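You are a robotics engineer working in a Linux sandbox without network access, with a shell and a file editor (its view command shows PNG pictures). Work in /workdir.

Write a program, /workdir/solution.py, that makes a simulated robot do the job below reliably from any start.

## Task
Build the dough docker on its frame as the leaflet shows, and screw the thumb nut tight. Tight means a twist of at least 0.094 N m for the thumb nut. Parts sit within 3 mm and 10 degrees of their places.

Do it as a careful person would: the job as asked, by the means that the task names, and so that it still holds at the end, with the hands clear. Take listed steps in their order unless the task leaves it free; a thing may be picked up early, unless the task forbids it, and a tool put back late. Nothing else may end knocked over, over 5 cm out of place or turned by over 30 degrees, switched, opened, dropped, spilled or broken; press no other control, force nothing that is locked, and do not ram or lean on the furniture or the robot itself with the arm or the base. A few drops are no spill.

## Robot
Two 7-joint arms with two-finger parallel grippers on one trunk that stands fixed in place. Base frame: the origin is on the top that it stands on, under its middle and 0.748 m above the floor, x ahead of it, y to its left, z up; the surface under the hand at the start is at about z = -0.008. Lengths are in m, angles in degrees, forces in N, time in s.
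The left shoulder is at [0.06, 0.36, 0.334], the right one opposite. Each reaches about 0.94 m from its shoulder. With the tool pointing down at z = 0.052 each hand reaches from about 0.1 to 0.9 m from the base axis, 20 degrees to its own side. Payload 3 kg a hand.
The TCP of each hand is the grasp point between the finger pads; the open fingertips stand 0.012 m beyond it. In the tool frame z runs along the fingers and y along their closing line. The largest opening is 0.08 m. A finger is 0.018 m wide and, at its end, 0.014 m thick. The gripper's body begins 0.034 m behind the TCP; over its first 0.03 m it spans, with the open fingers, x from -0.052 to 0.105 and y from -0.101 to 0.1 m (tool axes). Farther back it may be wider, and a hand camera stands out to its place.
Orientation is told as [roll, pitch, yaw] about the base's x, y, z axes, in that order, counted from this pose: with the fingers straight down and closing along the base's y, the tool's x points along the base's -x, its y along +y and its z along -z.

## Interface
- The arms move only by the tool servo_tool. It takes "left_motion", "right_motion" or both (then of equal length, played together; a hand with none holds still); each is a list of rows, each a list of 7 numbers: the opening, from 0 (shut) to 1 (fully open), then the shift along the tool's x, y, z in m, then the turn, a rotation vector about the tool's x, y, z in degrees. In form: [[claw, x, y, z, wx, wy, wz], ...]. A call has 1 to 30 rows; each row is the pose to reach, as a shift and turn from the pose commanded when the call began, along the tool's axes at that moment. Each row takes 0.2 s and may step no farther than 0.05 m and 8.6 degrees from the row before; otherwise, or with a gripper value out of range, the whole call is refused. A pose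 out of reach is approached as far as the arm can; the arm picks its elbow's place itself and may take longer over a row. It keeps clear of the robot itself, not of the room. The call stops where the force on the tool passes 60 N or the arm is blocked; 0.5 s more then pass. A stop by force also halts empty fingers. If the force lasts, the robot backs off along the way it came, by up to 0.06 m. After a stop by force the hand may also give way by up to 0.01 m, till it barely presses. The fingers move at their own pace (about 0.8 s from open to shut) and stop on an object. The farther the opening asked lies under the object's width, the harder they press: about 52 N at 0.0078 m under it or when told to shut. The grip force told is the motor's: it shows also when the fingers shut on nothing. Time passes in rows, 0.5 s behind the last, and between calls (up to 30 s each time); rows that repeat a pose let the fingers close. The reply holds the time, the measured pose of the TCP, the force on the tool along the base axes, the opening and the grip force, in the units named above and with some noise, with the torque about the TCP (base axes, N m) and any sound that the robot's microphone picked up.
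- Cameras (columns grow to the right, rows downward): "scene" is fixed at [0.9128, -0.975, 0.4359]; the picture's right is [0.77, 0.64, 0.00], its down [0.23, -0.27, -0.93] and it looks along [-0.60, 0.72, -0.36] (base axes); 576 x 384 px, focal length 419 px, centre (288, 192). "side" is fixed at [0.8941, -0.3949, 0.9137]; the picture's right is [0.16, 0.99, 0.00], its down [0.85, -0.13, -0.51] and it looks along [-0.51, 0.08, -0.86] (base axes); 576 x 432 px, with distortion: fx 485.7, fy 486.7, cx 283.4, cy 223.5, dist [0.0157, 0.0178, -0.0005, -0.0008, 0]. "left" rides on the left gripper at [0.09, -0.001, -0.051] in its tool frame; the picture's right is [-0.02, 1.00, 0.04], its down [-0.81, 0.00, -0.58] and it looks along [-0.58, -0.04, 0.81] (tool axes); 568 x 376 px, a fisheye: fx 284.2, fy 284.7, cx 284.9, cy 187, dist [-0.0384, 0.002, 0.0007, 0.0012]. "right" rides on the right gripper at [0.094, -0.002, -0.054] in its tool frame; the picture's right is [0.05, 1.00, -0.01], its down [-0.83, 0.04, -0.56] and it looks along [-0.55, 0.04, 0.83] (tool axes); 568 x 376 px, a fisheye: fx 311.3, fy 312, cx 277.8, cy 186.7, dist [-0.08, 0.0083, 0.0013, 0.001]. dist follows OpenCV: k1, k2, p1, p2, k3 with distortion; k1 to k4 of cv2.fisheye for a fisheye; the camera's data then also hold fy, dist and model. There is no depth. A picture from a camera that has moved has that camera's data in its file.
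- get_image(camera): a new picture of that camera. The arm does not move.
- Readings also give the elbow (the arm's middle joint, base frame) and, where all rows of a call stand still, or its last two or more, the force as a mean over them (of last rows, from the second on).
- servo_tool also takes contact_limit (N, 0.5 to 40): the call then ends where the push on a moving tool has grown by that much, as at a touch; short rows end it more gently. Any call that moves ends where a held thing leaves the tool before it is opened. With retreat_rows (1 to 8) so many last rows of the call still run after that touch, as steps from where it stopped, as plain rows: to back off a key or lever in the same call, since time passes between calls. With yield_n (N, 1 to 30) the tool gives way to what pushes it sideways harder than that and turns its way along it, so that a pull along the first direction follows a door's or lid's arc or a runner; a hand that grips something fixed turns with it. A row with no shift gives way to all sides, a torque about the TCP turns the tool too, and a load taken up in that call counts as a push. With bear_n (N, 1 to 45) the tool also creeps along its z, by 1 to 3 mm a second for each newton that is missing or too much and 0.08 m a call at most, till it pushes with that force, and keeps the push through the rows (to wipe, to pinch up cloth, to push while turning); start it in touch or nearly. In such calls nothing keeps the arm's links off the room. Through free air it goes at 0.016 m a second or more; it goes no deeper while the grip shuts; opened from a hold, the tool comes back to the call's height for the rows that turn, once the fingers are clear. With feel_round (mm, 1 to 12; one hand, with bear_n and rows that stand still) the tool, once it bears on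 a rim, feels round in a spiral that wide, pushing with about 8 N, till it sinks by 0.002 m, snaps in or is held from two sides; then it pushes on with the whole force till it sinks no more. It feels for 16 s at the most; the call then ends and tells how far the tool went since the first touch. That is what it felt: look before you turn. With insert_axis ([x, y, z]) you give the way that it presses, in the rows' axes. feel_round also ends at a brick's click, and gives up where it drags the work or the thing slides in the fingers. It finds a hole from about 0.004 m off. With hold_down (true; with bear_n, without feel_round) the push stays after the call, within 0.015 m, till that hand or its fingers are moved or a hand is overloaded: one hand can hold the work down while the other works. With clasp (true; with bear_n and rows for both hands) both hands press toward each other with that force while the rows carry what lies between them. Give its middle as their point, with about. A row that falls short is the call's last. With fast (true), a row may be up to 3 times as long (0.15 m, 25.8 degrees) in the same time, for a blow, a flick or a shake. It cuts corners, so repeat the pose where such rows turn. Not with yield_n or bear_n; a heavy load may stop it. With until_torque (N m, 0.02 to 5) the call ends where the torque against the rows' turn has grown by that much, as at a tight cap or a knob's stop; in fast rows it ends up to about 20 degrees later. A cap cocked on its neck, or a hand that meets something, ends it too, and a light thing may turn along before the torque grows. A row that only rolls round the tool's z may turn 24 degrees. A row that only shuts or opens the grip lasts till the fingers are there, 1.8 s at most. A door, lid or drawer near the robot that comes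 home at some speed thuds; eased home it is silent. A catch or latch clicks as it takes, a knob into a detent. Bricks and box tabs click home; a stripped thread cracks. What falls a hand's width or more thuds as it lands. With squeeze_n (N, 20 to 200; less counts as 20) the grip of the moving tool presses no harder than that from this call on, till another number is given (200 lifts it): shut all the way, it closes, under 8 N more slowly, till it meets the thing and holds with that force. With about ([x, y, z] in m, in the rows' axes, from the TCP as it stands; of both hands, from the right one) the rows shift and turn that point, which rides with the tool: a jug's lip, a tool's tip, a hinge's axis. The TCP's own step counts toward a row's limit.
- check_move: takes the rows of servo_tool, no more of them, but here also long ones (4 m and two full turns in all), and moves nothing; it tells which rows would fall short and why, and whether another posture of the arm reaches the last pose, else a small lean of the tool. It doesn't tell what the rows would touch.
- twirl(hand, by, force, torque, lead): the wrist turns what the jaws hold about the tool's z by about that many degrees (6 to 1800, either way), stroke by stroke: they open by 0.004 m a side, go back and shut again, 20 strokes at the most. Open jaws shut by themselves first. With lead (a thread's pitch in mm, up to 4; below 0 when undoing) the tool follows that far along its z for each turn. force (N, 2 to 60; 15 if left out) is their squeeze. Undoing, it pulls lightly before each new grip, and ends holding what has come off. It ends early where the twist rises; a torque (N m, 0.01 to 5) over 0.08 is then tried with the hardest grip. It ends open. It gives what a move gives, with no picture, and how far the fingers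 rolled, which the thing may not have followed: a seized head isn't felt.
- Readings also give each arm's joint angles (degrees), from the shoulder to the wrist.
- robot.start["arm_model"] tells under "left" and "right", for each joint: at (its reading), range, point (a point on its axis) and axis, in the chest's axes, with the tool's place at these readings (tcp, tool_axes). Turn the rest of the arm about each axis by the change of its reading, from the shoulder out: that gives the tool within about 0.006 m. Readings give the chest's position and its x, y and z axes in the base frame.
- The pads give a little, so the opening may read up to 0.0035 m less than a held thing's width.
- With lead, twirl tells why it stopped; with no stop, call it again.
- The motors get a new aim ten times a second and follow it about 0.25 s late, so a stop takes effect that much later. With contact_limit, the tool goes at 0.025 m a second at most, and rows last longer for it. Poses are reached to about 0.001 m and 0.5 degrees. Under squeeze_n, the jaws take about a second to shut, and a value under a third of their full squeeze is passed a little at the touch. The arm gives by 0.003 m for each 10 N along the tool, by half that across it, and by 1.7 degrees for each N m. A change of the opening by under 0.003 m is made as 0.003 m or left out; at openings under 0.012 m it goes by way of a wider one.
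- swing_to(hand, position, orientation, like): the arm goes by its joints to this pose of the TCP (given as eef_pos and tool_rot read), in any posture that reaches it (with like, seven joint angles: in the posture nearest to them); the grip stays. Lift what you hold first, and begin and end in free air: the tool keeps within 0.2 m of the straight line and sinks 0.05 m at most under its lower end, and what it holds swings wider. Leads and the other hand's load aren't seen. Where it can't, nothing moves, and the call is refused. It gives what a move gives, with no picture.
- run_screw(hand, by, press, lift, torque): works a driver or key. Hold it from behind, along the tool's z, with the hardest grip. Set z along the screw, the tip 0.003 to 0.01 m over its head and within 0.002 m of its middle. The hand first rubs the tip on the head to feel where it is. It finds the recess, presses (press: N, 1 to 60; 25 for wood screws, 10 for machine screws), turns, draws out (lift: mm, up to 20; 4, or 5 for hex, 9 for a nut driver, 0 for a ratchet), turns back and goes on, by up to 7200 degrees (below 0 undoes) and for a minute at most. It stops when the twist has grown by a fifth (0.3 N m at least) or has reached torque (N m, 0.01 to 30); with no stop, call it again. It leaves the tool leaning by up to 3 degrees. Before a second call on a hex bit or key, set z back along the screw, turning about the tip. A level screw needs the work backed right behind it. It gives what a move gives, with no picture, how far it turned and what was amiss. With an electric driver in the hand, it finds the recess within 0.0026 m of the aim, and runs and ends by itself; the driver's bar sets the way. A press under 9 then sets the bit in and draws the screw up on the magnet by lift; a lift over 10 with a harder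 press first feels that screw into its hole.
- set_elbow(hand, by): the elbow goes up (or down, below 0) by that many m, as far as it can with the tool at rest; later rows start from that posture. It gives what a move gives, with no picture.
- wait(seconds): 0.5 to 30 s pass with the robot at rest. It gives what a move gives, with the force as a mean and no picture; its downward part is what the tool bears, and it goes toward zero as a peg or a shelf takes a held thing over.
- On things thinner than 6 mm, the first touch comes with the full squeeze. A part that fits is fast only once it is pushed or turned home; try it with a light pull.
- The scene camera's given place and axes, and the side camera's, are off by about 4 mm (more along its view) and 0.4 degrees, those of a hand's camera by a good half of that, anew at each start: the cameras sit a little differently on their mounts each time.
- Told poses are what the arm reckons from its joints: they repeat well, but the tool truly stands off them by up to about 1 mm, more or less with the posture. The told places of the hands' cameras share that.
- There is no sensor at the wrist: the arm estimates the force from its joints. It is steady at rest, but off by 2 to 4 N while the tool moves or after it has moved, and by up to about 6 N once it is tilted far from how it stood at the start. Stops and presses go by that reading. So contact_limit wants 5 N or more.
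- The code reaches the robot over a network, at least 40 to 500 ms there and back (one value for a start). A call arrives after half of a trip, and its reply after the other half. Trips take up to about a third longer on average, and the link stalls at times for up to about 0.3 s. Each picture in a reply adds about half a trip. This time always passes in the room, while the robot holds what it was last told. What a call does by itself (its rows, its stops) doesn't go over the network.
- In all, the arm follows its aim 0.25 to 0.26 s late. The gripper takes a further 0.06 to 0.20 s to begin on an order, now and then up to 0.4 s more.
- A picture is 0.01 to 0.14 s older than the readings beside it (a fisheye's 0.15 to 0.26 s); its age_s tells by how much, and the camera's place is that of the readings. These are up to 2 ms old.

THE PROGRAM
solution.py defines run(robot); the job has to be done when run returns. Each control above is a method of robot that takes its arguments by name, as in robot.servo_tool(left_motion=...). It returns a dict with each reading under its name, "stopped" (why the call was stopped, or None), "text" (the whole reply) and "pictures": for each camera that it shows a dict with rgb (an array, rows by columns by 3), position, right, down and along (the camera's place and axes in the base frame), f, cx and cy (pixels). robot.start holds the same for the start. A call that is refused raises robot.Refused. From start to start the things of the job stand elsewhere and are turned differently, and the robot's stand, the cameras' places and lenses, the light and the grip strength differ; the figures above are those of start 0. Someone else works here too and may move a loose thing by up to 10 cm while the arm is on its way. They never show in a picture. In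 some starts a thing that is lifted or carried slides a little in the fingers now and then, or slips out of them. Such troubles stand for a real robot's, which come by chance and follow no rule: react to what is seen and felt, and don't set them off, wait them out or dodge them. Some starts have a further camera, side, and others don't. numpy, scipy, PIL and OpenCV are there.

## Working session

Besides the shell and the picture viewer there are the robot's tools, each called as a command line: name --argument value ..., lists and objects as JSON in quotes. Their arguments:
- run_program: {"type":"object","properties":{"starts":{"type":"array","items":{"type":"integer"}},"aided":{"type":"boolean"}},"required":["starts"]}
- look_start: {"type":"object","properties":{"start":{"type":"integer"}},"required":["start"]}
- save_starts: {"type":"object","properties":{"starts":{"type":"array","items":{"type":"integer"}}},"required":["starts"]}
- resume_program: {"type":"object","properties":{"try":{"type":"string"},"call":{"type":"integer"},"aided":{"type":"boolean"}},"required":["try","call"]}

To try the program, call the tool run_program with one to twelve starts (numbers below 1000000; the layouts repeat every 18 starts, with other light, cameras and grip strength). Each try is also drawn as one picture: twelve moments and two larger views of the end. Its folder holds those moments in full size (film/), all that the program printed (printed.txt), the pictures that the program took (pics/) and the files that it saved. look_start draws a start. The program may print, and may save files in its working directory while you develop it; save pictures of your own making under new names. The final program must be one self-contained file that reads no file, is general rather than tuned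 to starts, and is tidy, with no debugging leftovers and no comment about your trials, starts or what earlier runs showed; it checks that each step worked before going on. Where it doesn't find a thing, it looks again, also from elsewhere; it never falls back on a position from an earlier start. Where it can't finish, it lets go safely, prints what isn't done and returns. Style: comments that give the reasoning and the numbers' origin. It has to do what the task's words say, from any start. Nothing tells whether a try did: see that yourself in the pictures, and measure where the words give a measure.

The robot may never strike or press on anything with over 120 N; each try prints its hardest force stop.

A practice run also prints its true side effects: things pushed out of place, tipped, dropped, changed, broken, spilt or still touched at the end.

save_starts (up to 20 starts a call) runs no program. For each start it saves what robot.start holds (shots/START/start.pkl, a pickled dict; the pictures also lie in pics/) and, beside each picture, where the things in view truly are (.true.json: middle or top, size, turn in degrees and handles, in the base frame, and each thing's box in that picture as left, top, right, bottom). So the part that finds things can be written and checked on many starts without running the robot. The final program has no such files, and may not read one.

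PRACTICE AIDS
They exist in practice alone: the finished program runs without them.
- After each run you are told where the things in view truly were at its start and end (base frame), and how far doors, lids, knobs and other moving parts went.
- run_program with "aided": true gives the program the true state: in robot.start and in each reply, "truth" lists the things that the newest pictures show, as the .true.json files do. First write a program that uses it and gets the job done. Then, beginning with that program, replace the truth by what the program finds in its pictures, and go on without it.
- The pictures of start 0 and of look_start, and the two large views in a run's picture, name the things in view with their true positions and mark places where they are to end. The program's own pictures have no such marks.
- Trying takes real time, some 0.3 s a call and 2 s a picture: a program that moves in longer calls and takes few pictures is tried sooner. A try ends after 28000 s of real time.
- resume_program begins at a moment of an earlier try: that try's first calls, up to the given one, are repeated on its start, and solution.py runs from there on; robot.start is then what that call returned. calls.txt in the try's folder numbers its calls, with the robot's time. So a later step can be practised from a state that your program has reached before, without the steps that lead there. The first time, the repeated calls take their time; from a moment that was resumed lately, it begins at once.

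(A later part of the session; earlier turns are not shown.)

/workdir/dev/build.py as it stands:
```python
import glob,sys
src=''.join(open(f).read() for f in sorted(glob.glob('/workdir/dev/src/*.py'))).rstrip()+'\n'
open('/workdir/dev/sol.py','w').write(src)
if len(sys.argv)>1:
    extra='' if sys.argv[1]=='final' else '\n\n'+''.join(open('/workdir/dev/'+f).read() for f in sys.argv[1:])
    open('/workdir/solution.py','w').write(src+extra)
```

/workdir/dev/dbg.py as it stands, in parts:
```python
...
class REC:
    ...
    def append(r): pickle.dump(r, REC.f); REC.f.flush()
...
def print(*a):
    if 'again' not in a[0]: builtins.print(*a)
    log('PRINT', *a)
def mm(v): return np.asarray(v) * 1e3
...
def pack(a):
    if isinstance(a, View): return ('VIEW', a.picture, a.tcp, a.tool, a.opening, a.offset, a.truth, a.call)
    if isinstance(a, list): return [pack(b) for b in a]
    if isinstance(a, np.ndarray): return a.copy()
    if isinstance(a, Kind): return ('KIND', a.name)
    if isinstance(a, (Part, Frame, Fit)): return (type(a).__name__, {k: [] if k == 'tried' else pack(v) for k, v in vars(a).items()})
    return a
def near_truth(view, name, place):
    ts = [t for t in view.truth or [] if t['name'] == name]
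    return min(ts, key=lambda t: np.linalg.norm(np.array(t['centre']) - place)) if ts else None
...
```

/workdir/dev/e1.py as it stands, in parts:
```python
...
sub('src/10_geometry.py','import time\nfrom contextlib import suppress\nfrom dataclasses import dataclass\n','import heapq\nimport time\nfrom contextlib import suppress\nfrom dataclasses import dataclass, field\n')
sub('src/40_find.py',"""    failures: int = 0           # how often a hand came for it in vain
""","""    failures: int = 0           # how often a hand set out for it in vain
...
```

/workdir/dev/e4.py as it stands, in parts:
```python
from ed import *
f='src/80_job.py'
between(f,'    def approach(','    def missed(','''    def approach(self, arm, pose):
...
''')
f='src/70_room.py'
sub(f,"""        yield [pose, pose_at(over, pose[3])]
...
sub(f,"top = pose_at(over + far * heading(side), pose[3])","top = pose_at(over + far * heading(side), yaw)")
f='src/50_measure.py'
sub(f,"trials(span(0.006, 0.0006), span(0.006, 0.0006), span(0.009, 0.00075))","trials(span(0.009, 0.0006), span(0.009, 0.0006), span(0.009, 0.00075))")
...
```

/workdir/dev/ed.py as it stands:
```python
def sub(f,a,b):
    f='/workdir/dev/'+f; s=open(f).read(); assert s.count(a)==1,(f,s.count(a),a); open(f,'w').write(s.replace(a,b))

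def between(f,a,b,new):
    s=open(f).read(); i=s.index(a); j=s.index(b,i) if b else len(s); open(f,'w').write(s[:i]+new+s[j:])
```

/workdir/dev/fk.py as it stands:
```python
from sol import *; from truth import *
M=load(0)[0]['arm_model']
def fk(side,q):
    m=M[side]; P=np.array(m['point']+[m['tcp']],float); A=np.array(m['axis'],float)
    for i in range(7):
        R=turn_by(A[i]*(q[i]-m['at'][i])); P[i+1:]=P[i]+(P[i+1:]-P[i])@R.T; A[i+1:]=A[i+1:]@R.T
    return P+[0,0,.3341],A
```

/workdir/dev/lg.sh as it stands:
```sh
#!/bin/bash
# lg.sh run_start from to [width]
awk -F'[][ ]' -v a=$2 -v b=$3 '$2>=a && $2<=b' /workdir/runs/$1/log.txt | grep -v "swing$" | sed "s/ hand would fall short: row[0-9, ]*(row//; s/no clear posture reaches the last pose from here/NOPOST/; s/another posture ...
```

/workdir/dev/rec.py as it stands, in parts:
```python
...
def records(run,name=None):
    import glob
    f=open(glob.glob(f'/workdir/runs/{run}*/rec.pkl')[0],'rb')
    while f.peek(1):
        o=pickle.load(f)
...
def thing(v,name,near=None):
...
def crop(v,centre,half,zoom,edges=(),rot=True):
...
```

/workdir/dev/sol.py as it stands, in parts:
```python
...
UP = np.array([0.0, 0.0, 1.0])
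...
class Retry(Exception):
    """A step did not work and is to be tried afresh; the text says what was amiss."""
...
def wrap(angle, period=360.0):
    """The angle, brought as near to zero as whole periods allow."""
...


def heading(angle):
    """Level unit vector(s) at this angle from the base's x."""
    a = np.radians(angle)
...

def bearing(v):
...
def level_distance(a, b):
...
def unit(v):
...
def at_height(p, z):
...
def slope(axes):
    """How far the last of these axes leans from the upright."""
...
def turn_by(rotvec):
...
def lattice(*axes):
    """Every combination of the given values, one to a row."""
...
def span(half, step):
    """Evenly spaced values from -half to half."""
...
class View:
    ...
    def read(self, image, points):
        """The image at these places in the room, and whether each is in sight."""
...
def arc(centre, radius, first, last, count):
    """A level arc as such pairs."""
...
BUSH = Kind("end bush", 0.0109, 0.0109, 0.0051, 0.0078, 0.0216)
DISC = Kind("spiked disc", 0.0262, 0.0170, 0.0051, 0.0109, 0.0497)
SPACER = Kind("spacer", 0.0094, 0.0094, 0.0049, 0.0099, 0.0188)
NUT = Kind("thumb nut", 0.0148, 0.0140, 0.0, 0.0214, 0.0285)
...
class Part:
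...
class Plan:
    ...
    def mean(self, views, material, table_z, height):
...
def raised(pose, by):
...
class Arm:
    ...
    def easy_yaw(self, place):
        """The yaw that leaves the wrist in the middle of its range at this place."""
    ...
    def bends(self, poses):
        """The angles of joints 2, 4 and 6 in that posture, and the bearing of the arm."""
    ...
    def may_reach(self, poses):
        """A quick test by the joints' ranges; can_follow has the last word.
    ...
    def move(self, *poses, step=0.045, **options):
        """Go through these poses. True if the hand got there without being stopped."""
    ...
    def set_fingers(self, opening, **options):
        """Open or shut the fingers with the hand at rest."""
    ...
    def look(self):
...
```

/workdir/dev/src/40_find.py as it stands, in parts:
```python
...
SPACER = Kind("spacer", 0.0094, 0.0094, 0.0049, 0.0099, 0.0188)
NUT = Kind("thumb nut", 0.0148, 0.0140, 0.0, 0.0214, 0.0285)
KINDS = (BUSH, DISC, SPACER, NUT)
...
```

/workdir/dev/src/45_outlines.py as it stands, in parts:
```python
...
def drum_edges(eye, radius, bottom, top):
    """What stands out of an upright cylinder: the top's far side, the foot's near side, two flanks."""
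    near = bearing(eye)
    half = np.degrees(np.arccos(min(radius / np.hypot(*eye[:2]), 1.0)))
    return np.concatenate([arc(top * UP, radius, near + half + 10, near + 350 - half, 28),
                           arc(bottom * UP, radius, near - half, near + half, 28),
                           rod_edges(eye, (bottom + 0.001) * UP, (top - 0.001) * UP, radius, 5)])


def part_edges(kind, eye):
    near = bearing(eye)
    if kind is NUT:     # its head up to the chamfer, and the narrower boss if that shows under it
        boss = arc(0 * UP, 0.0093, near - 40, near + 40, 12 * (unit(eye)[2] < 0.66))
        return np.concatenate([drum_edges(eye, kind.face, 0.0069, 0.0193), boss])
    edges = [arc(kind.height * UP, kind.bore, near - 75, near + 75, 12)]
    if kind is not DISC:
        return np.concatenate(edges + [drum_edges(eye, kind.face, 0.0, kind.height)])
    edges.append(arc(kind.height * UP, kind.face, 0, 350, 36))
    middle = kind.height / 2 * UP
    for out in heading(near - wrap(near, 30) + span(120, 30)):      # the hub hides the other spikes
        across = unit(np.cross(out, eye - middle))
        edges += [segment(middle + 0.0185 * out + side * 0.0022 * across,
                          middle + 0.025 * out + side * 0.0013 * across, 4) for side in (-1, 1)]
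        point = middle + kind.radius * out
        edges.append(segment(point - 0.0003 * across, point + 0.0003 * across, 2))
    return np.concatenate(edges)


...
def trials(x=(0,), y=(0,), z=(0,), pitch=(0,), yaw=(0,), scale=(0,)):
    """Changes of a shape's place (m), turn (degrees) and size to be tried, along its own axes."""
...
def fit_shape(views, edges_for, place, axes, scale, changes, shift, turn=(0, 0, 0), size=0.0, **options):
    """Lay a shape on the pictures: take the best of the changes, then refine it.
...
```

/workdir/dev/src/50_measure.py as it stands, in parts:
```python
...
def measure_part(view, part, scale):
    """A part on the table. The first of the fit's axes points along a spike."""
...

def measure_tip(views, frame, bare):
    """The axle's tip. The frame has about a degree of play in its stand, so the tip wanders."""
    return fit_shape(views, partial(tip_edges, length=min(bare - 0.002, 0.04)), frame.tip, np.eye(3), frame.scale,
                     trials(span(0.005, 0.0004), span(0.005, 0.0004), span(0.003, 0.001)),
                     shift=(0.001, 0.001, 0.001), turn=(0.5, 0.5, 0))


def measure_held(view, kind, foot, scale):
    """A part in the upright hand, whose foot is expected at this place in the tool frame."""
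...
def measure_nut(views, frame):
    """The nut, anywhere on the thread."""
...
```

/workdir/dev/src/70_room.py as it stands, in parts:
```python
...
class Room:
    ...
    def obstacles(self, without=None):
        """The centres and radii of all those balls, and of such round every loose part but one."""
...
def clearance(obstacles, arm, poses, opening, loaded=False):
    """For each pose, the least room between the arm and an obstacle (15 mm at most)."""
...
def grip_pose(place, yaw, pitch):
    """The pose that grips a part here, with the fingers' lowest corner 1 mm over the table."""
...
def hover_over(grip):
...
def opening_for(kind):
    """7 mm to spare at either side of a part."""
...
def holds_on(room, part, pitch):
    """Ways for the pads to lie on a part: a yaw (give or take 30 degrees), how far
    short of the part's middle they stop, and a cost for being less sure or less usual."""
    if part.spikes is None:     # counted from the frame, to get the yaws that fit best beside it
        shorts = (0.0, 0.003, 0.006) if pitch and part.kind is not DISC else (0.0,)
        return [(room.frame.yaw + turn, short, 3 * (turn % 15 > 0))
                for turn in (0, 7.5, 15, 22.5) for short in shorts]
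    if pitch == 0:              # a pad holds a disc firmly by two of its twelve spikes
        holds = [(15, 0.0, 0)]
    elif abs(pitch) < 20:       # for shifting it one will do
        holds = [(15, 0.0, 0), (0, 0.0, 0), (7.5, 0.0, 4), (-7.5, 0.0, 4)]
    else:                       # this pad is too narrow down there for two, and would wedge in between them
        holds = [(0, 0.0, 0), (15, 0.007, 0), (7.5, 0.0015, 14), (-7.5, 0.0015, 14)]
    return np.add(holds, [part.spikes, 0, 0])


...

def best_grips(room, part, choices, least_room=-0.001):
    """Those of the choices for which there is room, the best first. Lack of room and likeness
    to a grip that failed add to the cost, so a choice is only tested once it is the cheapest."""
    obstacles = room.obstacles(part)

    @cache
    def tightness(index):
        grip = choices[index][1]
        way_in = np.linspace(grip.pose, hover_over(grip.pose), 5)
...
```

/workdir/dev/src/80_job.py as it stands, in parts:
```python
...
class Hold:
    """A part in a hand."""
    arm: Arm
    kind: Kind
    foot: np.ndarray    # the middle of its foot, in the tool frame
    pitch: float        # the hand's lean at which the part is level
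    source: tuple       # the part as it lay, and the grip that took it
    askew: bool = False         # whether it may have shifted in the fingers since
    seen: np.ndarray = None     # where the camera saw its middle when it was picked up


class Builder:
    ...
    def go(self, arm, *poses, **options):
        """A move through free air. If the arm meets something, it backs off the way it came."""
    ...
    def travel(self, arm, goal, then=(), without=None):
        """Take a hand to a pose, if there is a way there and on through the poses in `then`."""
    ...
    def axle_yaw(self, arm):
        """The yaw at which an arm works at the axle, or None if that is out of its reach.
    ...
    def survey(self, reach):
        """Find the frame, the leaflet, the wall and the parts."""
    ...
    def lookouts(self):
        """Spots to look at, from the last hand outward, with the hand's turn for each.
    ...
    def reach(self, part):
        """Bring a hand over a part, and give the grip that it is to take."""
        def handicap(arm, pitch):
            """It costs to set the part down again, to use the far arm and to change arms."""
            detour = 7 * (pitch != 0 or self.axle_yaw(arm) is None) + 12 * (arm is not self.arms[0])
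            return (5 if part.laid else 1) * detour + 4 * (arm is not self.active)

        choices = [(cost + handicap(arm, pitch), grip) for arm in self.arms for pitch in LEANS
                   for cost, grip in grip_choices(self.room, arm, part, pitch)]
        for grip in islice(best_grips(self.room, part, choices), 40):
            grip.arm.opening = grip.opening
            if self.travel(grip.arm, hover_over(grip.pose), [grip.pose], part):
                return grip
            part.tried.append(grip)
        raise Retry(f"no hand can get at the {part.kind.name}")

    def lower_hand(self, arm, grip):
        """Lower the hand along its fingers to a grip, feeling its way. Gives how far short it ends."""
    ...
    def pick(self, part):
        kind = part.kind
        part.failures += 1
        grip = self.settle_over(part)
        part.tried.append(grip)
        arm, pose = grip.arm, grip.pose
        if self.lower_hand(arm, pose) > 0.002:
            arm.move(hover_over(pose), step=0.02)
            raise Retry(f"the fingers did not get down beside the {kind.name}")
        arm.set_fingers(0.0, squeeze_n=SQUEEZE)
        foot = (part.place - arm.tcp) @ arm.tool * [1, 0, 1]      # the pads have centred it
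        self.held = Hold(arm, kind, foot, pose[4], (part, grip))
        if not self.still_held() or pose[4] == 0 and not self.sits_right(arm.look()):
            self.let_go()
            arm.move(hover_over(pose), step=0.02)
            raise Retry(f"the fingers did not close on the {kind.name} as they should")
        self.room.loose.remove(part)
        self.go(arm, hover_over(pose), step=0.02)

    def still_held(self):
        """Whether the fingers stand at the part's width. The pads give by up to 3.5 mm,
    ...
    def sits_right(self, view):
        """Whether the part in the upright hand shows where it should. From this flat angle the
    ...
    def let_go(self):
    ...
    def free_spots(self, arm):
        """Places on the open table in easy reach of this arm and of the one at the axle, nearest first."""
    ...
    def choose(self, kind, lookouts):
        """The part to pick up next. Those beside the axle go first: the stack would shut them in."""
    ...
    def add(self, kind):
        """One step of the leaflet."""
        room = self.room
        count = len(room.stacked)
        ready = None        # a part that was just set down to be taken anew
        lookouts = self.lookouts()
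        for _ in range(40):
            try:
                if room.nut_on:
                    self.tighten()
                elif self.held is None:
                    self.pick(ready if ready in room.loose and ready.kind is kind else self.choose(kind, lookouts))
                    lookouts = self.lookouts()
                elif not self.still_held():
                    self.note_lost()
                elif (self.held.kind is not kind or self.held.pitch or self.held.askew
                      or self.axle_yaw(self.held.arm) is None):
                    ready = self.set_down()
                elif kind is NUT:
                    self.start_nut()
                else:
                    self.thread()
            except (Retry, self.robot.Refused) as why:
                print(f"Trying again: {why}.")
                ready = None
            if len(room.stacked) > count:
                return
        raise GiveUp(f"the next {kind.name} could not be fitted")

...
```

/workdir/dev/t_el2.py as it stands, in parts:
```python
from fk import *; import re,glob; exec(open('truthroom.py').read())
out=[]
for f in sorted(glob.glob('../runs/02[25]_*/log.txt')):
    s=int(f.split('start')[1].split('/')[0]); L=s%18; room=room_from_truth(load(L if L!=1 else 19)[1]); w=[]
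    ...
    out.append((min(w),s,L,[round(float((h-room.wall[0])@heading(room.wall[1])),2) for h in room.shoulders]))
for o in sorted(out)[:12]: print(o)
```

```bash
cd /workdir/dev; sed -i "s#glob.glob('../runs/02\[25\]_\*/log.txt')#glob.glob('../runs/%s_*/log.txt'%sys.argv[1])#; s/import re,glob/import re,glob,sys/; s/sorted(out)\[:12\]/sorted(out)[:4]/" t_el2.py; python3 t_el2.py 030; ./lg.sh 030_start165 172 200 150; ./lg.sh 030_start175 0 700 150 | grep -B3 -A3 "no hand can\|not close"; ./lg.sh 030_start162 0 700 170 | grep -B3 "not close";  ./lg.sh 030_start160 0 700 170 | grep -B3 "not seen cl\|not get down"
```

```text
((0.248, 10, 'left', [61.8, -37.2, -27.9, 137.9]), 172, 10, [0.32, 0.83])
((0.344, 341, 'right', [26.2, -40.2, 18.7, 125.4]), 131, 5, [0.78, 0.27])
((0.572, 293, 'right', [36.7, 23.1, -15.6, 156.3]), 160, 16, [0.26, 0.76])
((0.608, 446, 'right', [26.9, 14.7, -33.8, 172.1]), 175, 13, [0.76, 0.76])
[174 354] reach spacer left [372.6 244.   10.2] [-77.3 -13. ] aside 0 spare 10.4
[175 354] part [367.4 244.   -4.9] k 0.993 share 0.91 spacer tf [-0.4  0.  -0.1] tilt 0
[177 358] reach spacer left [367.4 244.    9.5] [-77.3  -7. ] aside 0 spare 8.6
[178 358] part [367.5 243.9  -4.9] k 0.998 share 0.94 spacer tf [-0.5  0.1 -0.1] tilt 0
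[179 362]   ELBOW left 0.113 [67.4, 21.9, -32.7, 156.2, 92.0, 16.1, -131.4]
[180 365]   ELBOW left 0.123 [66.7, 25.0, -31.4, 154.4, 96.4, 17.2, -134.9]
[181 367]   ELBOW left 0.123 [66.6, 25.0, -31.4, 154.5, 95.9, 17.3, -134.4]
[185 374]   ELBOW left 0.121 [55.6, 24.4, -35.8, 152.5, 81.4, 20.0, -134.7]
[186 377]   ELBOW left 0.128 [54.3, 26.9, -34.0, 151.0, 85.2, 20.4, -137.6]
[187 379]   ELBOW left 0.128 [54.6, 27.0, -33.9, 151.0, 85.0, 19.9, -137.1]
[190 382]   ELBOW left 0.089 [73.8, 14.9, -54.7, 159.4, 45.4, 16.9, -101.4]
[190 382] reach spacer left [416.3 309.9   8.4] [-77.3   0. ] aside 0 spare 15.0
[191 382] part [417.4 310.6  -4.9] k 0.999 share 0.94 spacer tf [-0.4 -0.6 -0.1] tilt 0
[192 387]   ELBOW left 0.115 [56.2, 24.9, -33.7, 153.4, 67.3, 14.4, -118.8]
[193 390]   ELBOW left 0.119 [53.5, 27.2, -30.4, 151.6, 71.6, 14.0, -122.4]
[194 392]   ELBOW left 0.087 [71.9, 14.9, -53.1, 159.1, 45.0, 16.7, -101.3]
[194 392] PRINT Trying again: the fingers did not get down beside the spacer.
[196 399]   ELBOW left 0.2 [129.8, 39.7, -96.7, 136.3, 47.6, 59.9, -37.4]
[198 406] reach spacer left [410.3 104.2  11.3] [-39.8  43. ] aside 0 spare 6.7
[199 406] part [408.  102.9  -4.9] k 1.032 share 0.82 spacer tf [ 0.   0.1 -0.1] tilt 0
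[58 112] ADD 0 end bush
[60 119] reach end bush right [ 412.9 -411.1   15.7] [16.7 43. ] aside 0 spare 4.8
[61 119] part [ 409.8 -410.6   -0.6] k 1.012 share 0.91 end bush tf [ 0.2  0.6 -0.4] tilt 0
[66 130] PRINT Trying again: the fingers did not close on the end bush as they should.
[68 133] reach end bush right [ 504.4 -389.6   12.8] [46.7  0. ] aside 11 spare 9.8
[69 133]   new end bush [ 441.1 -352. ] err 1
[69 133] part [ 499.2 -382.5   -0.6] k 1.013 share 0.72 end bush tf [-0.2  0.5 -0.4] tilt 0
--
[153 256]   servo_tool {} [ 350.7 -278.2  153.6] w 0.0668 heard: thud
[155 258] stacked [ 350.4 -278.9   40. ] k 1.019 share 0.82 spiked disc tf [-0.4  0.9  1. ] tilt 0 dyaw 0.2 dz -1.9 yaw 0.1
[155 258] ADD 2 spacer
[155 258] PRINT Trying again: no hand can get at the spacer.
[159 276] reach spacer right [ 272.  -450.    15.7] [-103.3   43. ] aside 0 spare 10.9
[160 276] part [ 271.3 -448.7   -0.5] k 1.055 share 0.82 spacer tf [-0.3 -0.3 -0.5] tilt 0
[162 278] reach spacer right [ 271.3 -448.7   15.7] [-103.3   43. ] aside 0 spare 10.3
[445 683] ADD 12 end bush
[448 689] reach end bush right [ 316.  -448.     6.7] [17.6 15. ] aside 0 spare 15.0
[449 689] part [ 316.1 -448.2   -8.6] k 0.992 share 0.64 end bush tf [0.9 0.2 0.6] tilt 0
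[454 699] PRINT Trying again: the fingers did not close on the end bush as they should.
[114 207] reach spiked disc right [ 418.6 -377.4    6.3] [28.3  0. ] aside 0 spare 15.0
[115 207] part [ 418.5 -377.4   -7. ] k 0.960 share 0.76 spiked disc tf [-0.5  0.4  0. ] tilt 0 dyaw -0.2
[117 213]   servo_tool {'contact_limit': 8} [ 418.4 -377.1   15.6] w 0.0667 touch
[118 214] PRINT Trying again: the fingers did not get down beside the spiked disc.
--
[554 931] ADD 13 thumb nut
[557 937] reach thumb nut right [ 518.  -197.     6.3] [88.1  0. ] aside 0 spare 4.1
[558 937] part [ 528.6 -207.1   -7. ] k 0.960 share 0.12 thumb nut tf [5.4 0.1 0. ] tilt 0
[558 937] PRINT Trying again: the thumb nut was not seen clearly.
```

```bash
cd /workdir/dev; cat > /tmp/e.py <<'E'
import sys; sys.path.insert(0,'/workdir/dev')
from ed import *
sub('src/70_room.py','''shorts = (0.0, 0.003, 0.006) if pitch and part.kind is not DISC else (0.0,)''','''shorts = (0.0, 0.003, 0.006) if pitch else (0.0,)''')
sub('src/80_job.py','''        self.held = Hold(arm, kind, foot, pose[4], (part, grip))
        if not self.still_held() or pose[4] == 0 and not self.sits_right(arm.look()):
            self.let_go()
            arm.move(hover_over(pose), step=0.02)
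            raise Retry(f"the fingers did not close on the {kind.name} as they should")
        self.room.loose.remove(part)
''','''        self.held = Hold(arm, kind, foot, pose[4], (part, grip))
        if not self.still_held():
            self.let_go()
            arm.move(hover_over(pose), step=0.02)
            raise Retry(f"the fingers did not close on the {kind.name}")
        self.held.askew = pose[4] != 0 or not self.sits_right(arm.look())
        self.room.loose.remove(part)
''')
sub('src/80_job.py','''    askew: bool = False         # whether it may have shifted in the fingers since''','''    askew: bool = False         # whether it has to be set down and taken anew to sit true in the fingers''')
sub('src/80_job.py','''                elif (self.held.kind is not kind or self.held.pitch or self.held.askew
                      or self.axle_yaw(self.held.arm) is None):''','''                elif self.held.kind is not kind or self.held.askew or self.axle_yaw(self.held.arm) is None:''')
sub('src/80_job.py','''        for grip in islice(best_grips(self.room, part, choices), 40):''','''        # With each failure the hand may use a little more of the margins: it feels its way down.
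        for grip in islice(best_grips(self.room, part, choices, -0.0005 * (1 + part.failures)), 40):''')
sub('src/70_room.py','def best_grips(room, part, choices, least_room=-0.001):','def best_grips(room, part, choices, least_room):')
E
python3 /tmp/e.py
cat > x_tip.py <<'E'
def build(s):
    s.survey(.38); arm = s.arms[0]; room = s.room
    def ok(p, op): return arm.may_reach(np.array(p)).all() and clearance(room.obstacles(), arm, np.array(p), op).min() > .012 and arm.bends(np.array(p))[0][:, 1].max() < 150
    for kind, n, low in ((NUT, 4, -25), (BUSH, 2, -31), (SPACER, 2, -25)):
        part = min((p for p in room.loose if p.kind is kind), key=lambda p: abs(level_distance(p.place, arm.shoulder) - .55))
        for _ in range(4):
            try: s.pick(part); break
            except Retry: part = s.choose(kind, s.lookouts())
        op = opening_for(kind)
        spot, yaw = next((sp, y) for sp in s.free_spots(arm) for y in arm.easy_yaw(sp) + np.array([0, 30, -30, 60, -60, 90, -90]) if ok([grip_pose(sp + d * heading(y), y, p) for p in (-30, 0, 43, s.held.pitch) for d in (0, -.04)], op))
        g = grip_pose(spot, yaw, s.held.pitch); assert s.travel(arm, hover_over(g)); s.lower_hand(arm, raised(g, .001)); s.let_go(); s.go(arm, hover_over(g))
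        for i in range(n):
            g = grip_pose(spot, yaw, 43); s.travel(arm, hover_over(g)); t = near_truth(arm.look(), kind.name, spot); spot = at_height(t['centre'], room.table_z)
            g = grip_pose(spot, yaw, 43); s.lower_hand(arm, g); arm.set_fingers(0, squeeze_n=30); w = arm.width; s.go(arm, hover_over(g))
            g = grip_pose(spot, yaw, low if i == 0 else -25); s.go(arm, hover_over(g)); short = s.lower_hand(arm, raised(g, .001)); arm.set_fingers(op); s.go(arm, hover_over(g))
            for dy, p in ((0, -25), (0, 0), (60, 0), (120, 15), (-60, 22), (-120, 0), (0, 43)):
                if s.travel(arm, hover_over(grip_pose(spot, yaw + dy, p))):
                    v = arm.look(); t = near_truth(v, kind.name, spot); REC.append(('tipped', pack([v, kind, at_height(t['centre'], room.table_z), room.frame.scale]), (yaw, t)))
                    if t['tilt'] < 3 and kind is not NUT: break
            builtins.print(kind.name, i, 'w %.1f short %.1f' % (mm(w), mm(short)), t['tilt'], mm(t['centre'] - spot).round())
        room.loose.append(Part(kind, at_height(t['centre'], room.table_z)))
Builder.build = build
E
python3 build.py dbg.py x_tip.py
```

```text
(no output)
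```

run_program --starts '[151,153,168]' --aided true

```text
start 151: the program ran to its end; ended at 571 s after 380 calls; force stops 0; side effects: none; picture: runs/031_start151/film.png
truly, at the start (base frame, m): end bush middle [0.431, -0.022, -0.005], turned -165.0 degrees; spiked disc middle [0.239, 0.538, -0.004], turned -101.0 degrees; spacer middle [0.28, -0.037, -0.004], turned -90.0 degrees; spiked disc middle [0.261, 0.649, -0.004], turned 152.0 degrees; spacer middle [0.373, -0.056, -0.004], turned -168.0 degrees; spiked disc middle [0.271, 0.444, -0.004], turned 152.0 degrees; spacer middle [0.376, 0.059, -0.004], turned 31.0 degrees; spiked disc middle [0.505, 0.434, -0.004], turned -81.0 degrees; spacer middle [0.487, 0.176, -0.004], turned 30.0 degrees; spiked disc middle [0.526, 0.285, -0.004], turned -161.0 degrees; spacer middle [0.291, 0.07, -0.004], turned 159.0 degrees; spiked disc middle [0.462, 0.588, -0.004], turned -171.0 degrees; end bush middle [0.332, 0.371, -0.005], turned 37.0 degrees; thumb nut middle [0.252, 0.289, 0.001], turned 9.0 degrees; docker frame middle [0.392, 0.247, 0.08], turned -96.0 degrees; leaflet middle [0.715, 0.373, 0.131], turned -97.0 degrees
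truly, at the end (base frame, m): end bush middle [0.467, -0.066, -0.005], turned 120.0 degrees; spiked disc middle [0.239, 0.538, -0.004], turned -101.0 degrees; spacer middle [0.28, -0.037, -0.004], turned -90.0 degrees; spiked disc middle [0.261, 0.649, -0.004], turned 152.0 degrees; spacer middle [0.401, -0.116, -0.004], turned -171.0 degrees; spiked disc middle [0.271, 0.444, -0.004], turned 152.0 degrees; spacer middle [0.376, 0.059, -0.004], turned 31.0 degrees; spiked disc middle [0.505, 0.434, -0.004], turned -81.0 degrees; spacer middle [0.487, 0.176, -0.004], turned 30.0 degrees; spiked disc middle [0.526, 0.285, -0.004], turned -161.0 degrees; spacer middle [0.291, 0.07, -0.004], turned 159.0 degrees; spiked disc middle [0.462, 0.588, -0.004], turned -171.0 degrees; end bush middle [0.332, 0.371, -0.005], turned 37.0 degrees; thumb nut middle [0.474, 0.037, 0.005], turned -29.0 degrees
thumb nut 0 w 27.0 short 0.6 0 [ -5. -31.  10.]
thumb nut 1 w 27.4 short 0.6 90 [ 1.  0. 14.]
thumb nut 2 w 27.4 short 0.6 180 [-3.  5. 10.]
thumb nut 3 w 27.4 short 2.2 90 [-12.   9.  14.]
end bush 0 w 20.4 short 0.6 90 [-12.  -1.  10.]
end bush 1 w 20.7 short 0.7 180 [ 0. -1.  4.]
spacer 0 w 17.4 short 0.7 90 [7. 2. 9.]
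spacer 1 w 18.1 short 0.4 180 [11. -4.  5.]
Done: all parts are on the axle, and the thumb nut is tight.

start 153: the program crashed; ended at 436 s after 298 calls; force stops 0; side effects: none; picture: runs/031_start153/film.png
truly, at the start (base frame, m): end bush middle [0.575, -0.257, -0.005], turned -153.0 degrees; spiked disc middle [0.284, -0.108, -0.004], turned -93.0 degrees; spacer middle [0.696, -0.343, -0.004], turned 91.0 degrees; spiked disc middle [0.189, 0.024, -0.004], turned 55.0 degrees; spacer middle [0.649, -0.41, -0.004], turned 37.0 degrees; spiked disc middle [0.402, -0.112, -0.004], turned -105.0 degrees; spacer middle [0.418, -0.296, -0.004], turned 48.0 degrees; spiked disc middle [0.409, 0.031, -0.004], turned 70.0 degrees; spacer middle [0.495, -0.097, -0.004], turned 50.0 degrees; spiked disc middle [0.691, -0.56, -0.004], turned -148.0 degrees; spacer middle [0.564, -0.143, -0.004], turned 77.0 degrees; spiked disc middle [0.285, -0.284, -0.004], turned -151.0 degrees; end bush middle [0.651, -0.343, -0.005], turned -26.0 degrees; thumb nut middle [0.457, -0.408, 0.001], turned -63.0 degrees; docker frame middle [0.5, -0.294, 0.084], turned -49.0 degrees; leaflet middle [0.738, -0.058, 0.129], turned -47.0 degrees
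truly, at the end (base frame, m): 
thumb nut 0 w 28.6 short 0.4 90 [ 0. -1. 14.]
thumb nut 1 w 28.6 short 0.4 180 [-1. -1. 10.]
thumb nut 2 w 28.6 short 2.1 180 [ 9. 29. 10.]
thumb nut 3 w 28.8 short 0.7 90 [ 2.  0. 14.]
end bush 0 w 21.2 short 0.1 90 [-6.  7. 10.]
Traceback (most recent call last):
  File "solution.py", line 1804, in run
    try: _run(Spy(robot))
         ~~~~^^^^^^^^^^^^
  File "solution.py", line 1674, in run
    builder.build()
    ~~~~~~~~~~~~~^^
  File "solution.py", line 1829, in build
    v = arm.look(); t = near_truth(v, kind.name, spot); REC.append(('tipped', pack([v, kind, at_height(t['centre'], room.table_z), room.frame.scale]), (yaw, t)))
                                                                                                       ~^^^^^^^^^^
TypeError: 'NoneType' object is not subscriptable

start 168: the program ran to its end; ended at 702 s after 407 calls; force stops 0; side effects: none; picture: runs/031_start168/film.png
truly, at the start (base frame, m): end bush middle [0.383, -0.454, -0.002], turned 99.0 degrees; spiked disc middle [0.174, 0.102, -0.001], turned 66.0 degrees; spacer middle [0.312, -0.329, -0.001], turned 130.0 degrees; spiked disc middle [0.315, -0.08, -0.001], turned -141.0 degrees; spacer middle [0.461, -0.086, -0.001], turned 135.0 degrees; spiked disc middle [0.143, -0.025, -0.001], turned -175.0 degrees; spacer middle [0.589, -0.328, -0.001], turned -135.0 degrees; spiked disc middle [0.255, -0.413, -0.001], turned -36.0 degrees; spacer middle [0.566, -0.192, -0.001], turned 76.0 degrees; spiked disc middle [0.24, -0.102, -0.001], turned 174.0 degrees; spacer middle [0.521, -0.167, -0.001], turned -31.0 degrees; spiked disc middle [0.189, -0.225, -0.001], turned -77.0 degrees; end bush middle [0.44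, -0.198, -0.002], turned 1.0 degrees; thumb nut middle [0.585, -0.246, 0.005], turned -158.0 degrees; docker frame middle [0.399, -0.226, 0.09], turned -45.0 degrees; leaflet middle [0.658, -0.019, 0.127], turned -49.0 degrees
truly, at the end (base frame, m): end bush middle [0.383, -0.454, -0.002], turned 99.0 degrees; spiked disc middle [0.174, 0.102, -0.001], turned 66.0 degrees; spacer middle [0.312, -0.329, -0.001], turned 130.0 degrees; spiked disc middle [0.315, -0.08, -0.001], turned -141.0 degrees; spacer middle [0.461, -0.086, -0.001], turned 135.0 degrees; spiked disc middle [0.143, -0.025, -0.001], turned -175.0 degrees; spacer middle [0.589, -0.328, -0.001], turned -135.0 degrees; spiked disc middle [0.255, -0.413, -0.001], turned -36.0 degrees; spacer middle [0.694, -0.481, -0.001], turned -134.0 degrees; spiked disc middle [0.24, -0.102, -0.001], turned 174.0 degrees; spacer middle [0.521, -0.167, -0.001], turned -31.0 degrees; spiked disc middle [0.189, -0.225, -0.001], turned -77.0 degrees; end bush middle [0.543, -0.444, -0.002], turned -125.0 degrees; thumb nut middle [0.666, -0.394, 0.005], turned -135.0 degrees
thumb nut 0 w 29.4 short 0.5 90 [ 2. -4. 15.]
thumb nut 1 w 29.7 short 0.9 180 [-1. -5. 11.]
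thumb nut 2 w 29.7 short 1.6 90 [-4. -8. 15.]
thumb nut 3 w 29.7 short 0.6 0 [ 2. -8. 11.]
end bush 0 w 21.7 short 0.7 90 [ 6.  7. 11.]
end bush 1 w 22.7 short 0.6 180 [-1.  4.  4.]
spacer 0 w 19.2 short 0.4 90 [10.  1.  9.]
spacer 1 w 19.6 short 0.8 180 [-4. -8.  5.]
Done: all parts are on the axle, and the thumb nut is tight.
```

```bash
cd /workdir/dev; cat > t_edge1.py <<'E'
from rec import *
rows=[]
for run in ('031_start151','031_start153','031_start168'):
    R=[(a,r) for n,a,r in records(run,'tipped')]
    print(run,[tuple((a[2][:2]*1e3).round().astype(int).tolist()) for a,r in R if a[1] is BUSH][:7])
    if run[-3:]=='168':
        for i in range(4): rows.append(np.hstack([np.clip(crop(a[0],a[2]+.012*UP,50,2)*1.7,0,255).astype(np.uint8) for a,r in R[7*i:7*i+7]]))
cv2.imwrite('../view/a.png',np.vstack(rows))
E
python3 t_edge1.py
```

```text
031_start151 [(467, -65), (467, -65), (467, -65), (467, -65), (467, -65), (467, -65), (467, -66)]
031_start153 [(735, -427), (735, -427), (735, -427), (735, -427), (735, -427), (735, -427)]
031_start168 [(544, -448), (544, -448), (544, -448), (544, -448), (544, -448), (544, -448), (544, -448)]
```

View /workdir/view/a.png

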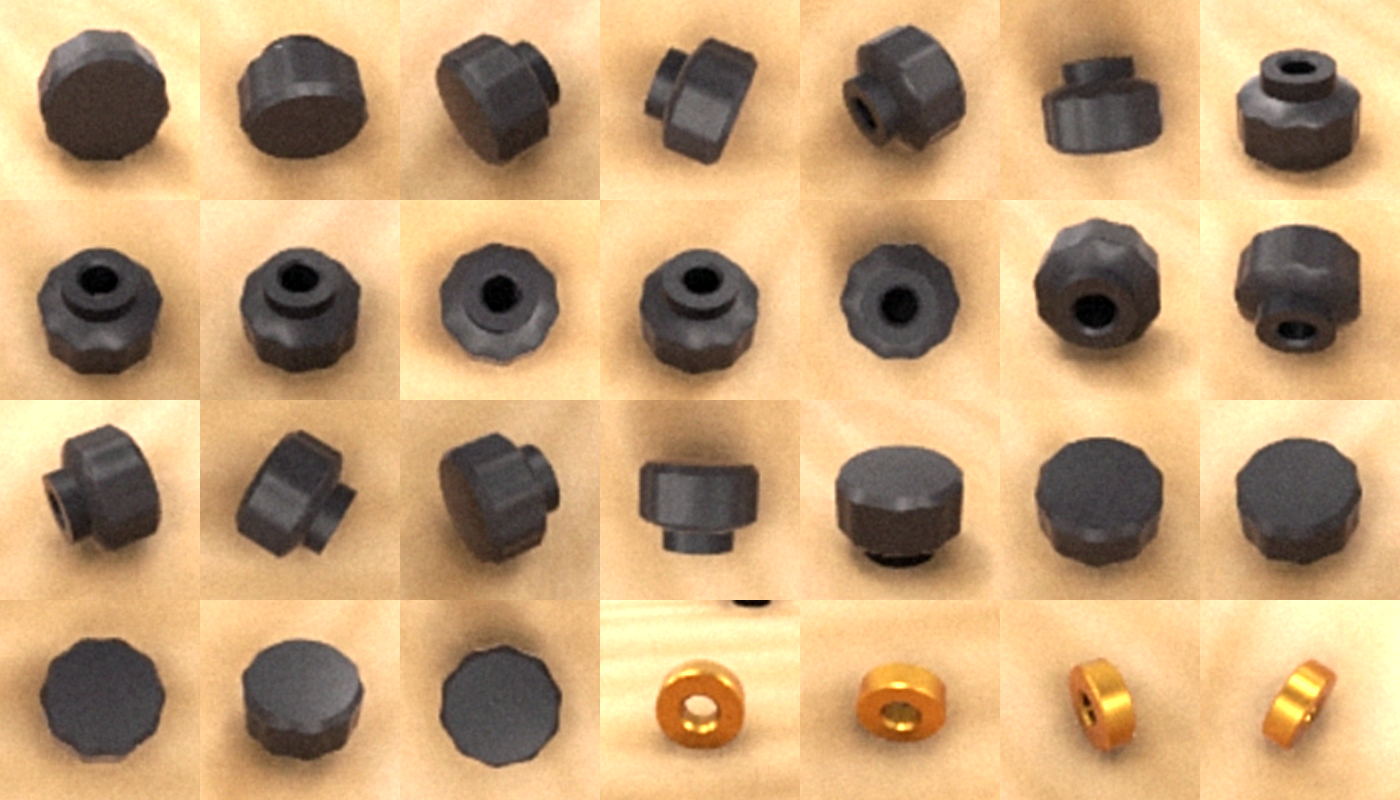

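```bash
cd /workdir/dev; cat > /tmp/e.py <<'E'
import sys; sys.path.insert(0,'/workdir/dev')
from ed import *
sub('src/45_outlines.py','''    """What stands out of an upright cylinder: the top's far side, the foot's near side, two flanks."""
    near = bearing(eye)
    half = np.degrees(np.arccos(min(radius / np.hypot(*eye[:2]), 1.0)))
    return np.concatenate([arc(top * UP, radius, near + half + 10, near + 350 - half, 28),
                           arc(bottom * UP, radius, near - half, near + half, 28),''','''    """What stands out of a cylinder: the far side of the face in sight, the other's near side, two flanks."""
    near = bearing(eye)
    half = np.degrees(np.arccos(min(radius / np.hypot(*eye[:2]), 1.0)))
    shown, hidden = (top, bottom) if eye[2] > bottom else (bottom, top)
    return np.concatenate([arc(shown * UP, radius, near + half + 10, near + 350 - half, 28),
                           arc(hidden * UP, radius, near - half, near + half, 28),''')
sub('src/45_outlines.py','''    if kind is NUT:     # its head up to the chamfer, and the narrower boss if that shows under it
        boss = arc(0 * UP, 0.0093, near - 40, near + 40, 12 * (unit(eye)[2] < 0.66))
        return np.concatenate([drum_edges(eye, kind.face, 0.0069, 0.0193), boss])
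''','''    if kind is NUT:     # its head up to the chamfer, and what shows of the narrower boss under it
        if eye[2] > 0:
            boss = [arc(0 * UP, 0.0093, near - 40, near + 40, 12 * (unit(eye)[2] < 0.66))]
        else:
            boss = [arc(0 * UP, radius, 0, 345, 24) for radius in (0.0085, kind.bore)]
        return np.concatenate([drum_edges(eye, kind.face, 0.0069, 0.0193), *boss])
''')
sub('src/40_find.py','0.0148, 0.0140, 0.0, 0.0214','0.0148, 0.0140, 0.0042, 0.0214')
sub('src/50_measure.py','''def measure_tip(''','''def measure_tipped(view, part, scale):
    """The same for a part that has fallen onto its rim or, the nut, onto its head."""
    kind, fits = part.kind, []
    shifts = trials(span(0.011, 0.001), span(0.011, 0.001))
    for tilt, toward in [*lattice([90], np.arange(0, 360, 15))] + [(180, 0)] * (kind is NUT):
        axes = turn_by(toward * UP) @ turn_by([0, tilt, 0])
        middle = part.place + scale * (kind.radius if tilt == 90 else kind.height / 2) * UP
        fits.append(fit_shape([view], partial(part_edges, kind), middle - scale * kind.height / 2 * axes[:, 2],
                              axes, scale, np.hstack([shifts[:, :3] @ axes, shifts[:, 3:]]),
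                              shift=[0.001] * 3, turn=(5 * (tilt == 90), 0, 0)))
    return max(fits, key=lambda fit: fit.share)


def measure_tip(''')
E
python3 /tmp/e.py; python3 build.py dbg.py; cat > t_edge2.py <<'E'
from rec import *; import sys,glob
def both(v,p,k):
    f=measure_part(v,p,k); t=measure_tipped(v,p,k); return f,t
rng=np.random.default_rng(0)
if sys.argv[1]=='t':
  for run in ('031_start151','031_start153','031_start168'):
    last=None
    for n,(v,kind,place,k),(yaw,t) in records(run,'tipped'):
        if kind is not NUT and t['tilt']!=90: continue
        f,g=both(v,Part(kind,place+[*rng.uniform(-.004,.004,2),0]),k)
        if (kind,t['tilt'])!=last: print('\n',kind.name[-4:],t['tilt'],end=': '); last=(kind,t['tilt'])
        print('%.0f/%.0f %s'%(f.share*100,g.share*100,'U' if slope(g.axes)>100 else '%.0f'%wrap(bearing(g.axes[:,2])-yaw)),'%.0f'%(1e3*level_distance(g.place+k*kind.height/2*g.axes[:,2],place)),end=' | ')
else:
  D={}
  for d in sorted(glob.glob('../runs/030_*'))[:12]:
    for n,(v,p,k),r in records(d.split('/')[-1],'measure_part'):
        if p.kind is DISC or p.kind is SPACER and r.share>.8: continue
        t=thing(v,p.kind.name,p.place)
        if t and t['tilt']<5: t0=time.time(); f,g=both(v,p,k); D.setdefault(p.kind.name,[]).append((round(100*(g.share-f.share)),round(100*f.share))); dt=time.time()-t0
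  for k,l in D.items(): print(k,len(l),sorted(l)[::-1][:12])
  print(dt)
E
python3 t_edge2.py t > /tmp/a.txt & python3 t_edge2.py f; wait; cat /tmp/a.txt
```

```text
end bush 53 [(-17, 45), (-24, 77), (-24, 74), (-24, 50), (-24, 50), (-24, 49), (-25, 49), (-27, 64), (-30, 61), (-31, 84), (-31, 71), (-33, 70)]
spacer 8 [(-28, 57), (-37, 68), (-42, 74), (-43, 68), (-44, 77), (-46, 76), (-46, 76), (-48, 77)]
thumb nut 20 [(11, 12), (-8, 67), (-10, 64), (-10, 47), (-11, 69), (-11, 64), (-14, 63), (-14, 58), (-17, 44), (-18, 70), (-19, 68), (-19, 61)]
0.4752483367919922

  nut 0: 73/42 -175 3 | 69/60 172 2 | 79/62 -131 1 | 73/38 -71 1 | 63/35 123 1 | 75/36 -10 4 | 
  nut 90: 27/75 172 1 | 34/71 178 2 | 42/73 177 2 | 36/48 -5 6 | 26/61 174 2 | 29/47 176 1 | 
  nut 180: 40/55 U 1 | 77/51 173 5 | 79/57 U 1 | 84/60 U 1 | 69/49 U 1 | 57/44 U 1 | 
  nut 90: 26/67 170 3 | 64/50 172 4 | 37/51 -9 2 | 32/60 -10 0 | 37/45 -9 1 | 35/61 -9 1 | 
 bush 90: 39/81 -179 0 | 45/82 -177 1 | 25/86 -180 1 | 21/50 2 1 | 23/45 3 1 | 51/83 0 1 | 
 acer 90: 41/96 177 1 | 54/89 177 0 | 25/60 -178 1 | 35/76 177 1 | 23/85 -2 1 | 
  nut 90: 29/63 -175 1 | 37/64 -179 1 | 33/65 -179 3 | 30/47 -177 0 | 31/45 0 5 | 49/37 U 8 | 
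  nut 180: 45/51 U 2 | 56/45 U 1 | 66/46 U 2 | 68/44 U 1 | 68/49 U 0 | 69/50 U 1 | 41/62 U 2 | 54/51 U 1 | 55/48 -145 5 | 76/50 U 1 | 60/47 U 1 | 65/52 U 1 | 
  nut 90: 26/68 -175 4 | 56/52 176 4 | 39/45 0 2 | 29/43 180 5 | 35/62 2 1 | 54/42 -176 5 | 
 bush 90: 27/59 174 2 | 37/75 179 1 | 18/72 178 0 | 15/53 179 0 | 19/49 178 0 | 23/73 -2 1 | 
  nut 90: 28/64 -166 1 | 44/64 -175 1 | 40/68 -173 2 | 31/42 6 4 | 24/45 -171 1 | 36/42 6 6 | 
  nut 180: 41/50 U 1 | 71/55 U 1 | 62/50 U 1 | 62/44 U 1 | 62/51 55 5 | 65/50 U 0 | 
  nut 90: 27/71 178 4 | 57/53 175 4 | 33/48 -2 2 | 41/43 -5 1 | 32/62 -2 2 | 19/51 -3 0 | 
  nut 0: 66/37 -84 8 | 63/42 -134 2 | 68/40 -164 2 | 61/34 92 2 | 67/57 50 1 | 63/35 -132 3 | 
 bush 90: 43/69 174 2 | 34/78 175 1 | 22/72 174 1 | 23/54 -5 1 | 19/69 175 0 | 14/67 174 1 | 51/72 -6 1 | 
 acer 90: 38/90 -174 2 | 47/90 -177 0 | 39/86 -177 0 | 30/60 -175 1 | 33/82 3 0 | 33/81 6 1 | 
```

```bash
cd /workdir/dev; cat > /tmp/e.py <<'E'
import sys; sys.path.insert(0,'/workdir/dev')
from ed import *
between('/workdir/dev/src/45_outlines.py','    if kind is NUT:','    edges = [arc(kind.height','''    if kind is NUT:     # its head up to the chamfer, and so much of the boss under it as stands out beside it
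        under = 0.0069
        boss = drum_edges(eye, 0.0088, 0.0, under - 0.001)
        beside = level_distance(boss[:, 0], (boss[:, 0, 2:] - under) * eye / eye[2]) > kind.face + 0.001
        return np.concatenate([drum_edges(eye, kind.face, under, 0.0193), boss[beside]])
''')
sub('src/50_measure.py','''        fits.append(fit_shape([view], partial(part_edges, kind), middle - scale * kind.height / 2 * axes[:, 2],
                              axes, scale, np.hstack([shifts[:, :3] @ axes, shifts[:, 3:]]),
                              shift=[0.001] * 3, turn=(5 * (tilt == 90), 0, 0)))
''','''        fit = fit_shape([view], partial(part_edges, kind), middle - scale * kind.height / 2 * axes[:, 2],
                        axes, scale, np.hstack([shifts[:, :3] @ axes, shifts[:, 3:]]),
                        shift=[0.001] * 3, turn=(5 * (tilt == 90), 0, 0))
        if kind is NUT and unit(fit.place - view.position) @ axes[:, 2] > 0.25:
            # Its outline is the same from both ends, but from this one its bore has to show black.
            ring = kind.bore * heading(np.arange(0, 360, 45)) @ axes.T
            bore, boss = (view.read(view.smooth, fit.place + times * ring)[0].mean() for times in (0.4, 1.6))
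            fit.share += 0.4 - 0.5 * bore / max(boss, bore, 0.01)
        fits.append(fit)
''')
E
python3 /tmp/e.py; python3 build.py dbg.py; sed -i "s/if kind is not NUT and t\['tilt'\]!=90: continue/if kind is not NUT: continue/; s/if p.kind is DISC or p.kind is SPACER and r.share>.8: continue/if p.kind is not NUT: continue/" t_edge2.py; python3 t_edge2.py t > /tmp/a.txt & python3 t_edge2.py f; wait; cat /tmp/a.txt; cat > t_edge3.py <<'E'
from rec import *; import glob
H=[];N=[]
for d in sorted(glob.glob('../runs/030_*')):
    for n,a,r in records(d.split('/')[-1]):
        if n=='measure_held' and a[1] is NUT: f=measure_held(*a); H.append([*(1e3*(f.place-r.place)@a[0].tool),100*r.share,100*f.share])
        if n=='measure_nut': f=measure_nut(*a); N.append([*(1e3*(f.place-r.place)@a[0][0].tool),100*r.share,100*f.share])
for X in (H,N): X=np.array(X); print(len(X),X.mean(0),X.min(0),X.max(0))
E
echo; python3 t_edge3.py
```

```text
thumb nut 20 [(11, 12), (-8, 47), (-9, 44), (-12, 56), (-13, 69), (-13, 58), (-15, 63), (-15, 61), (-16, 64), (-16, 64), (-17, 67), (-17, 60)]
0.6448299884796143

  nut 0: 76/48 -37 7 | 73/60 172 2 | 79/61 49 5 | 73/45 U 0 | 63/42 124 1 | 75/41 U 2 | 
  nut 90: 23/75 172 1 | 34/68 178 2 | 42/73 176 2 | 36/46 176 1 | 26/60 174 2 | 29/41 177 1 | 
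  nut 180: 35/103 U 1 | 77/114 U 2 | 79/110 U 1 | 84/117 U 1 | 69/105 U 1 | 57/97 U 1 | 
  nut 90: 28/106 -10 1 | 64/84 -6 1 | 37/61 -8 2 | 32/61 -10 0 | 37/40 -10 1 | 35/67 -9 1 | 
  nut 90: 26/64 -175 1 | 39/68 -179 1 | 35/68 -178 3 | 32/51 179 0 | 32/81 -177 1 | 27/41 -179 1 | 
  nut 180: 35/101 U 2 | 64/96 U 1 | 69/101 U 1 | 65/100 U 1 | 69/106 U 1 | 73/106 U 1 | 35/102 U 2 | 60/102 U 1 | 54/110 U 1 | 72/109 U 1 | 67/103 U 1 | 77/108 U 1 | 
  nut 90: 26/106 5 1 | 56/87 2 1 | 39/67 3 1 | 30/49 0 1 | 32/55 -0 0 | 52/48 0 1 | 
  nut 90: 25/66 -166 1 | 42/65 -172 2 | 35/56 -171 2 | 31/48 -171 1 | 29/75 -170 0 | 43/43 -174 1 | 
  nut 180: 30/90 U 1 | 71/105 U 1 | 62/102 U 1 | 58/96 U 1 | 62/104 U 2 | 71/98 U 0 | 
  nut 90: 21/108 -2 1 | 57/88 -3 1 | 35/54 0 0 | 36/46 -2 1 | 39/58 -0 2 | 19/64 -3 1 | 
  nut 0: 67/38 -44 8 | 67/45 -135 2 | 65/48 -164 2 | 56/37 74 1 | 69/48 50 1 | 53/34 -43 2 | 
16 [ 0.8  0.  -0.1 74.8 70.8] [ 0.5 -0.1 -0.1 52.5 55.5] [ 1.   0.1  0.  89.7 82.6]
28 [-0. -0.  0. 65. 64.] [-0.3 -0.1 -0.2 54.2 51.2] [ 0.2  0.2  0.1 72.2 69.2]
```

```bash
cd /workdir/dev; grep -h "held.*thumb nut" ../runs/030_*/log.txt | sed 's/.*exp \[ *\([-0-9.]*\).*got \[ *\([-0-9.]*\).*/\2 \1/' | awk '{printf "%.1f ", $1-$2}'; echo; grep -n "spikes" src/*.py dbg.py | cut -c1-170; grep -n "def measure_tipped" -A22 src/50_measure.py | head -5
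```

```text
-1.6 -1.6 -1.7 -1.8 -2.0 -2.0 -1.4 -1.4 -0.9 -0.9 -1.7 -1.7 -1.4 -1.2 -1.5 -1.6 
src/40_find.py:40:    spikes: float = None        # the bearing of a disc's spike, once seen from near by
src/45_outlines.py:37:    for out in heading(near - wrap(near, 30) + span(120, 30)):      # the hub hides the other spikes
src/50_measure.py:56:    def edges(eye):     # a disc is held between its spikes
src/70_room.py:208:    if part.spikes is None:     # counted from the frame, to get the yaws that fit best beside it
src/70_room.py:212:    if pitch == 0:              # a pad holds a disc firmly by two of its twelve spikes
src/70_room.py:218:    return np.add(holds, [part.spikes, 0, 0])
src/80_job.py:5:SQUEEZE = 30        # N: holds any of these light parts, and is kind to the spikes
src/80_job.py:90:        A disc held between two spikes then has one spike along the handle, as in the leaflet."""
src/80_job.py:221:            place, spikes = part.place, part.spikes
src/80_job.py:230:            part.spikes = bearing(fit.axes[:, 0]) if kind is DISC else None
src/80_job.py:231:            turned = kind is DISC and (spikes is None or abs(wrap(part.spikes - spikes, 30)) > 3)
src/80_job.py:260:        and a leaning pad may sink in between a disc's spikes."""
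src/80_job.py:303:        for wanted in (3, 0):       # upright grips to choose from, since a disc's spikes rule out some
26:def measure_tipped(view, part, scale):
27-    """The same for a part that has fallen onto its rim or, the nut, onto its head."""
28-    kind, fits = part.kind, []
29-    shifts = trials(span(0.011, 0.001), span(0.011, 0.001))
30-    for tilt, toward in [*lattice([90], np.arange(0, 360, 15))] + [(180, 0)] * (kind is NUT):
```

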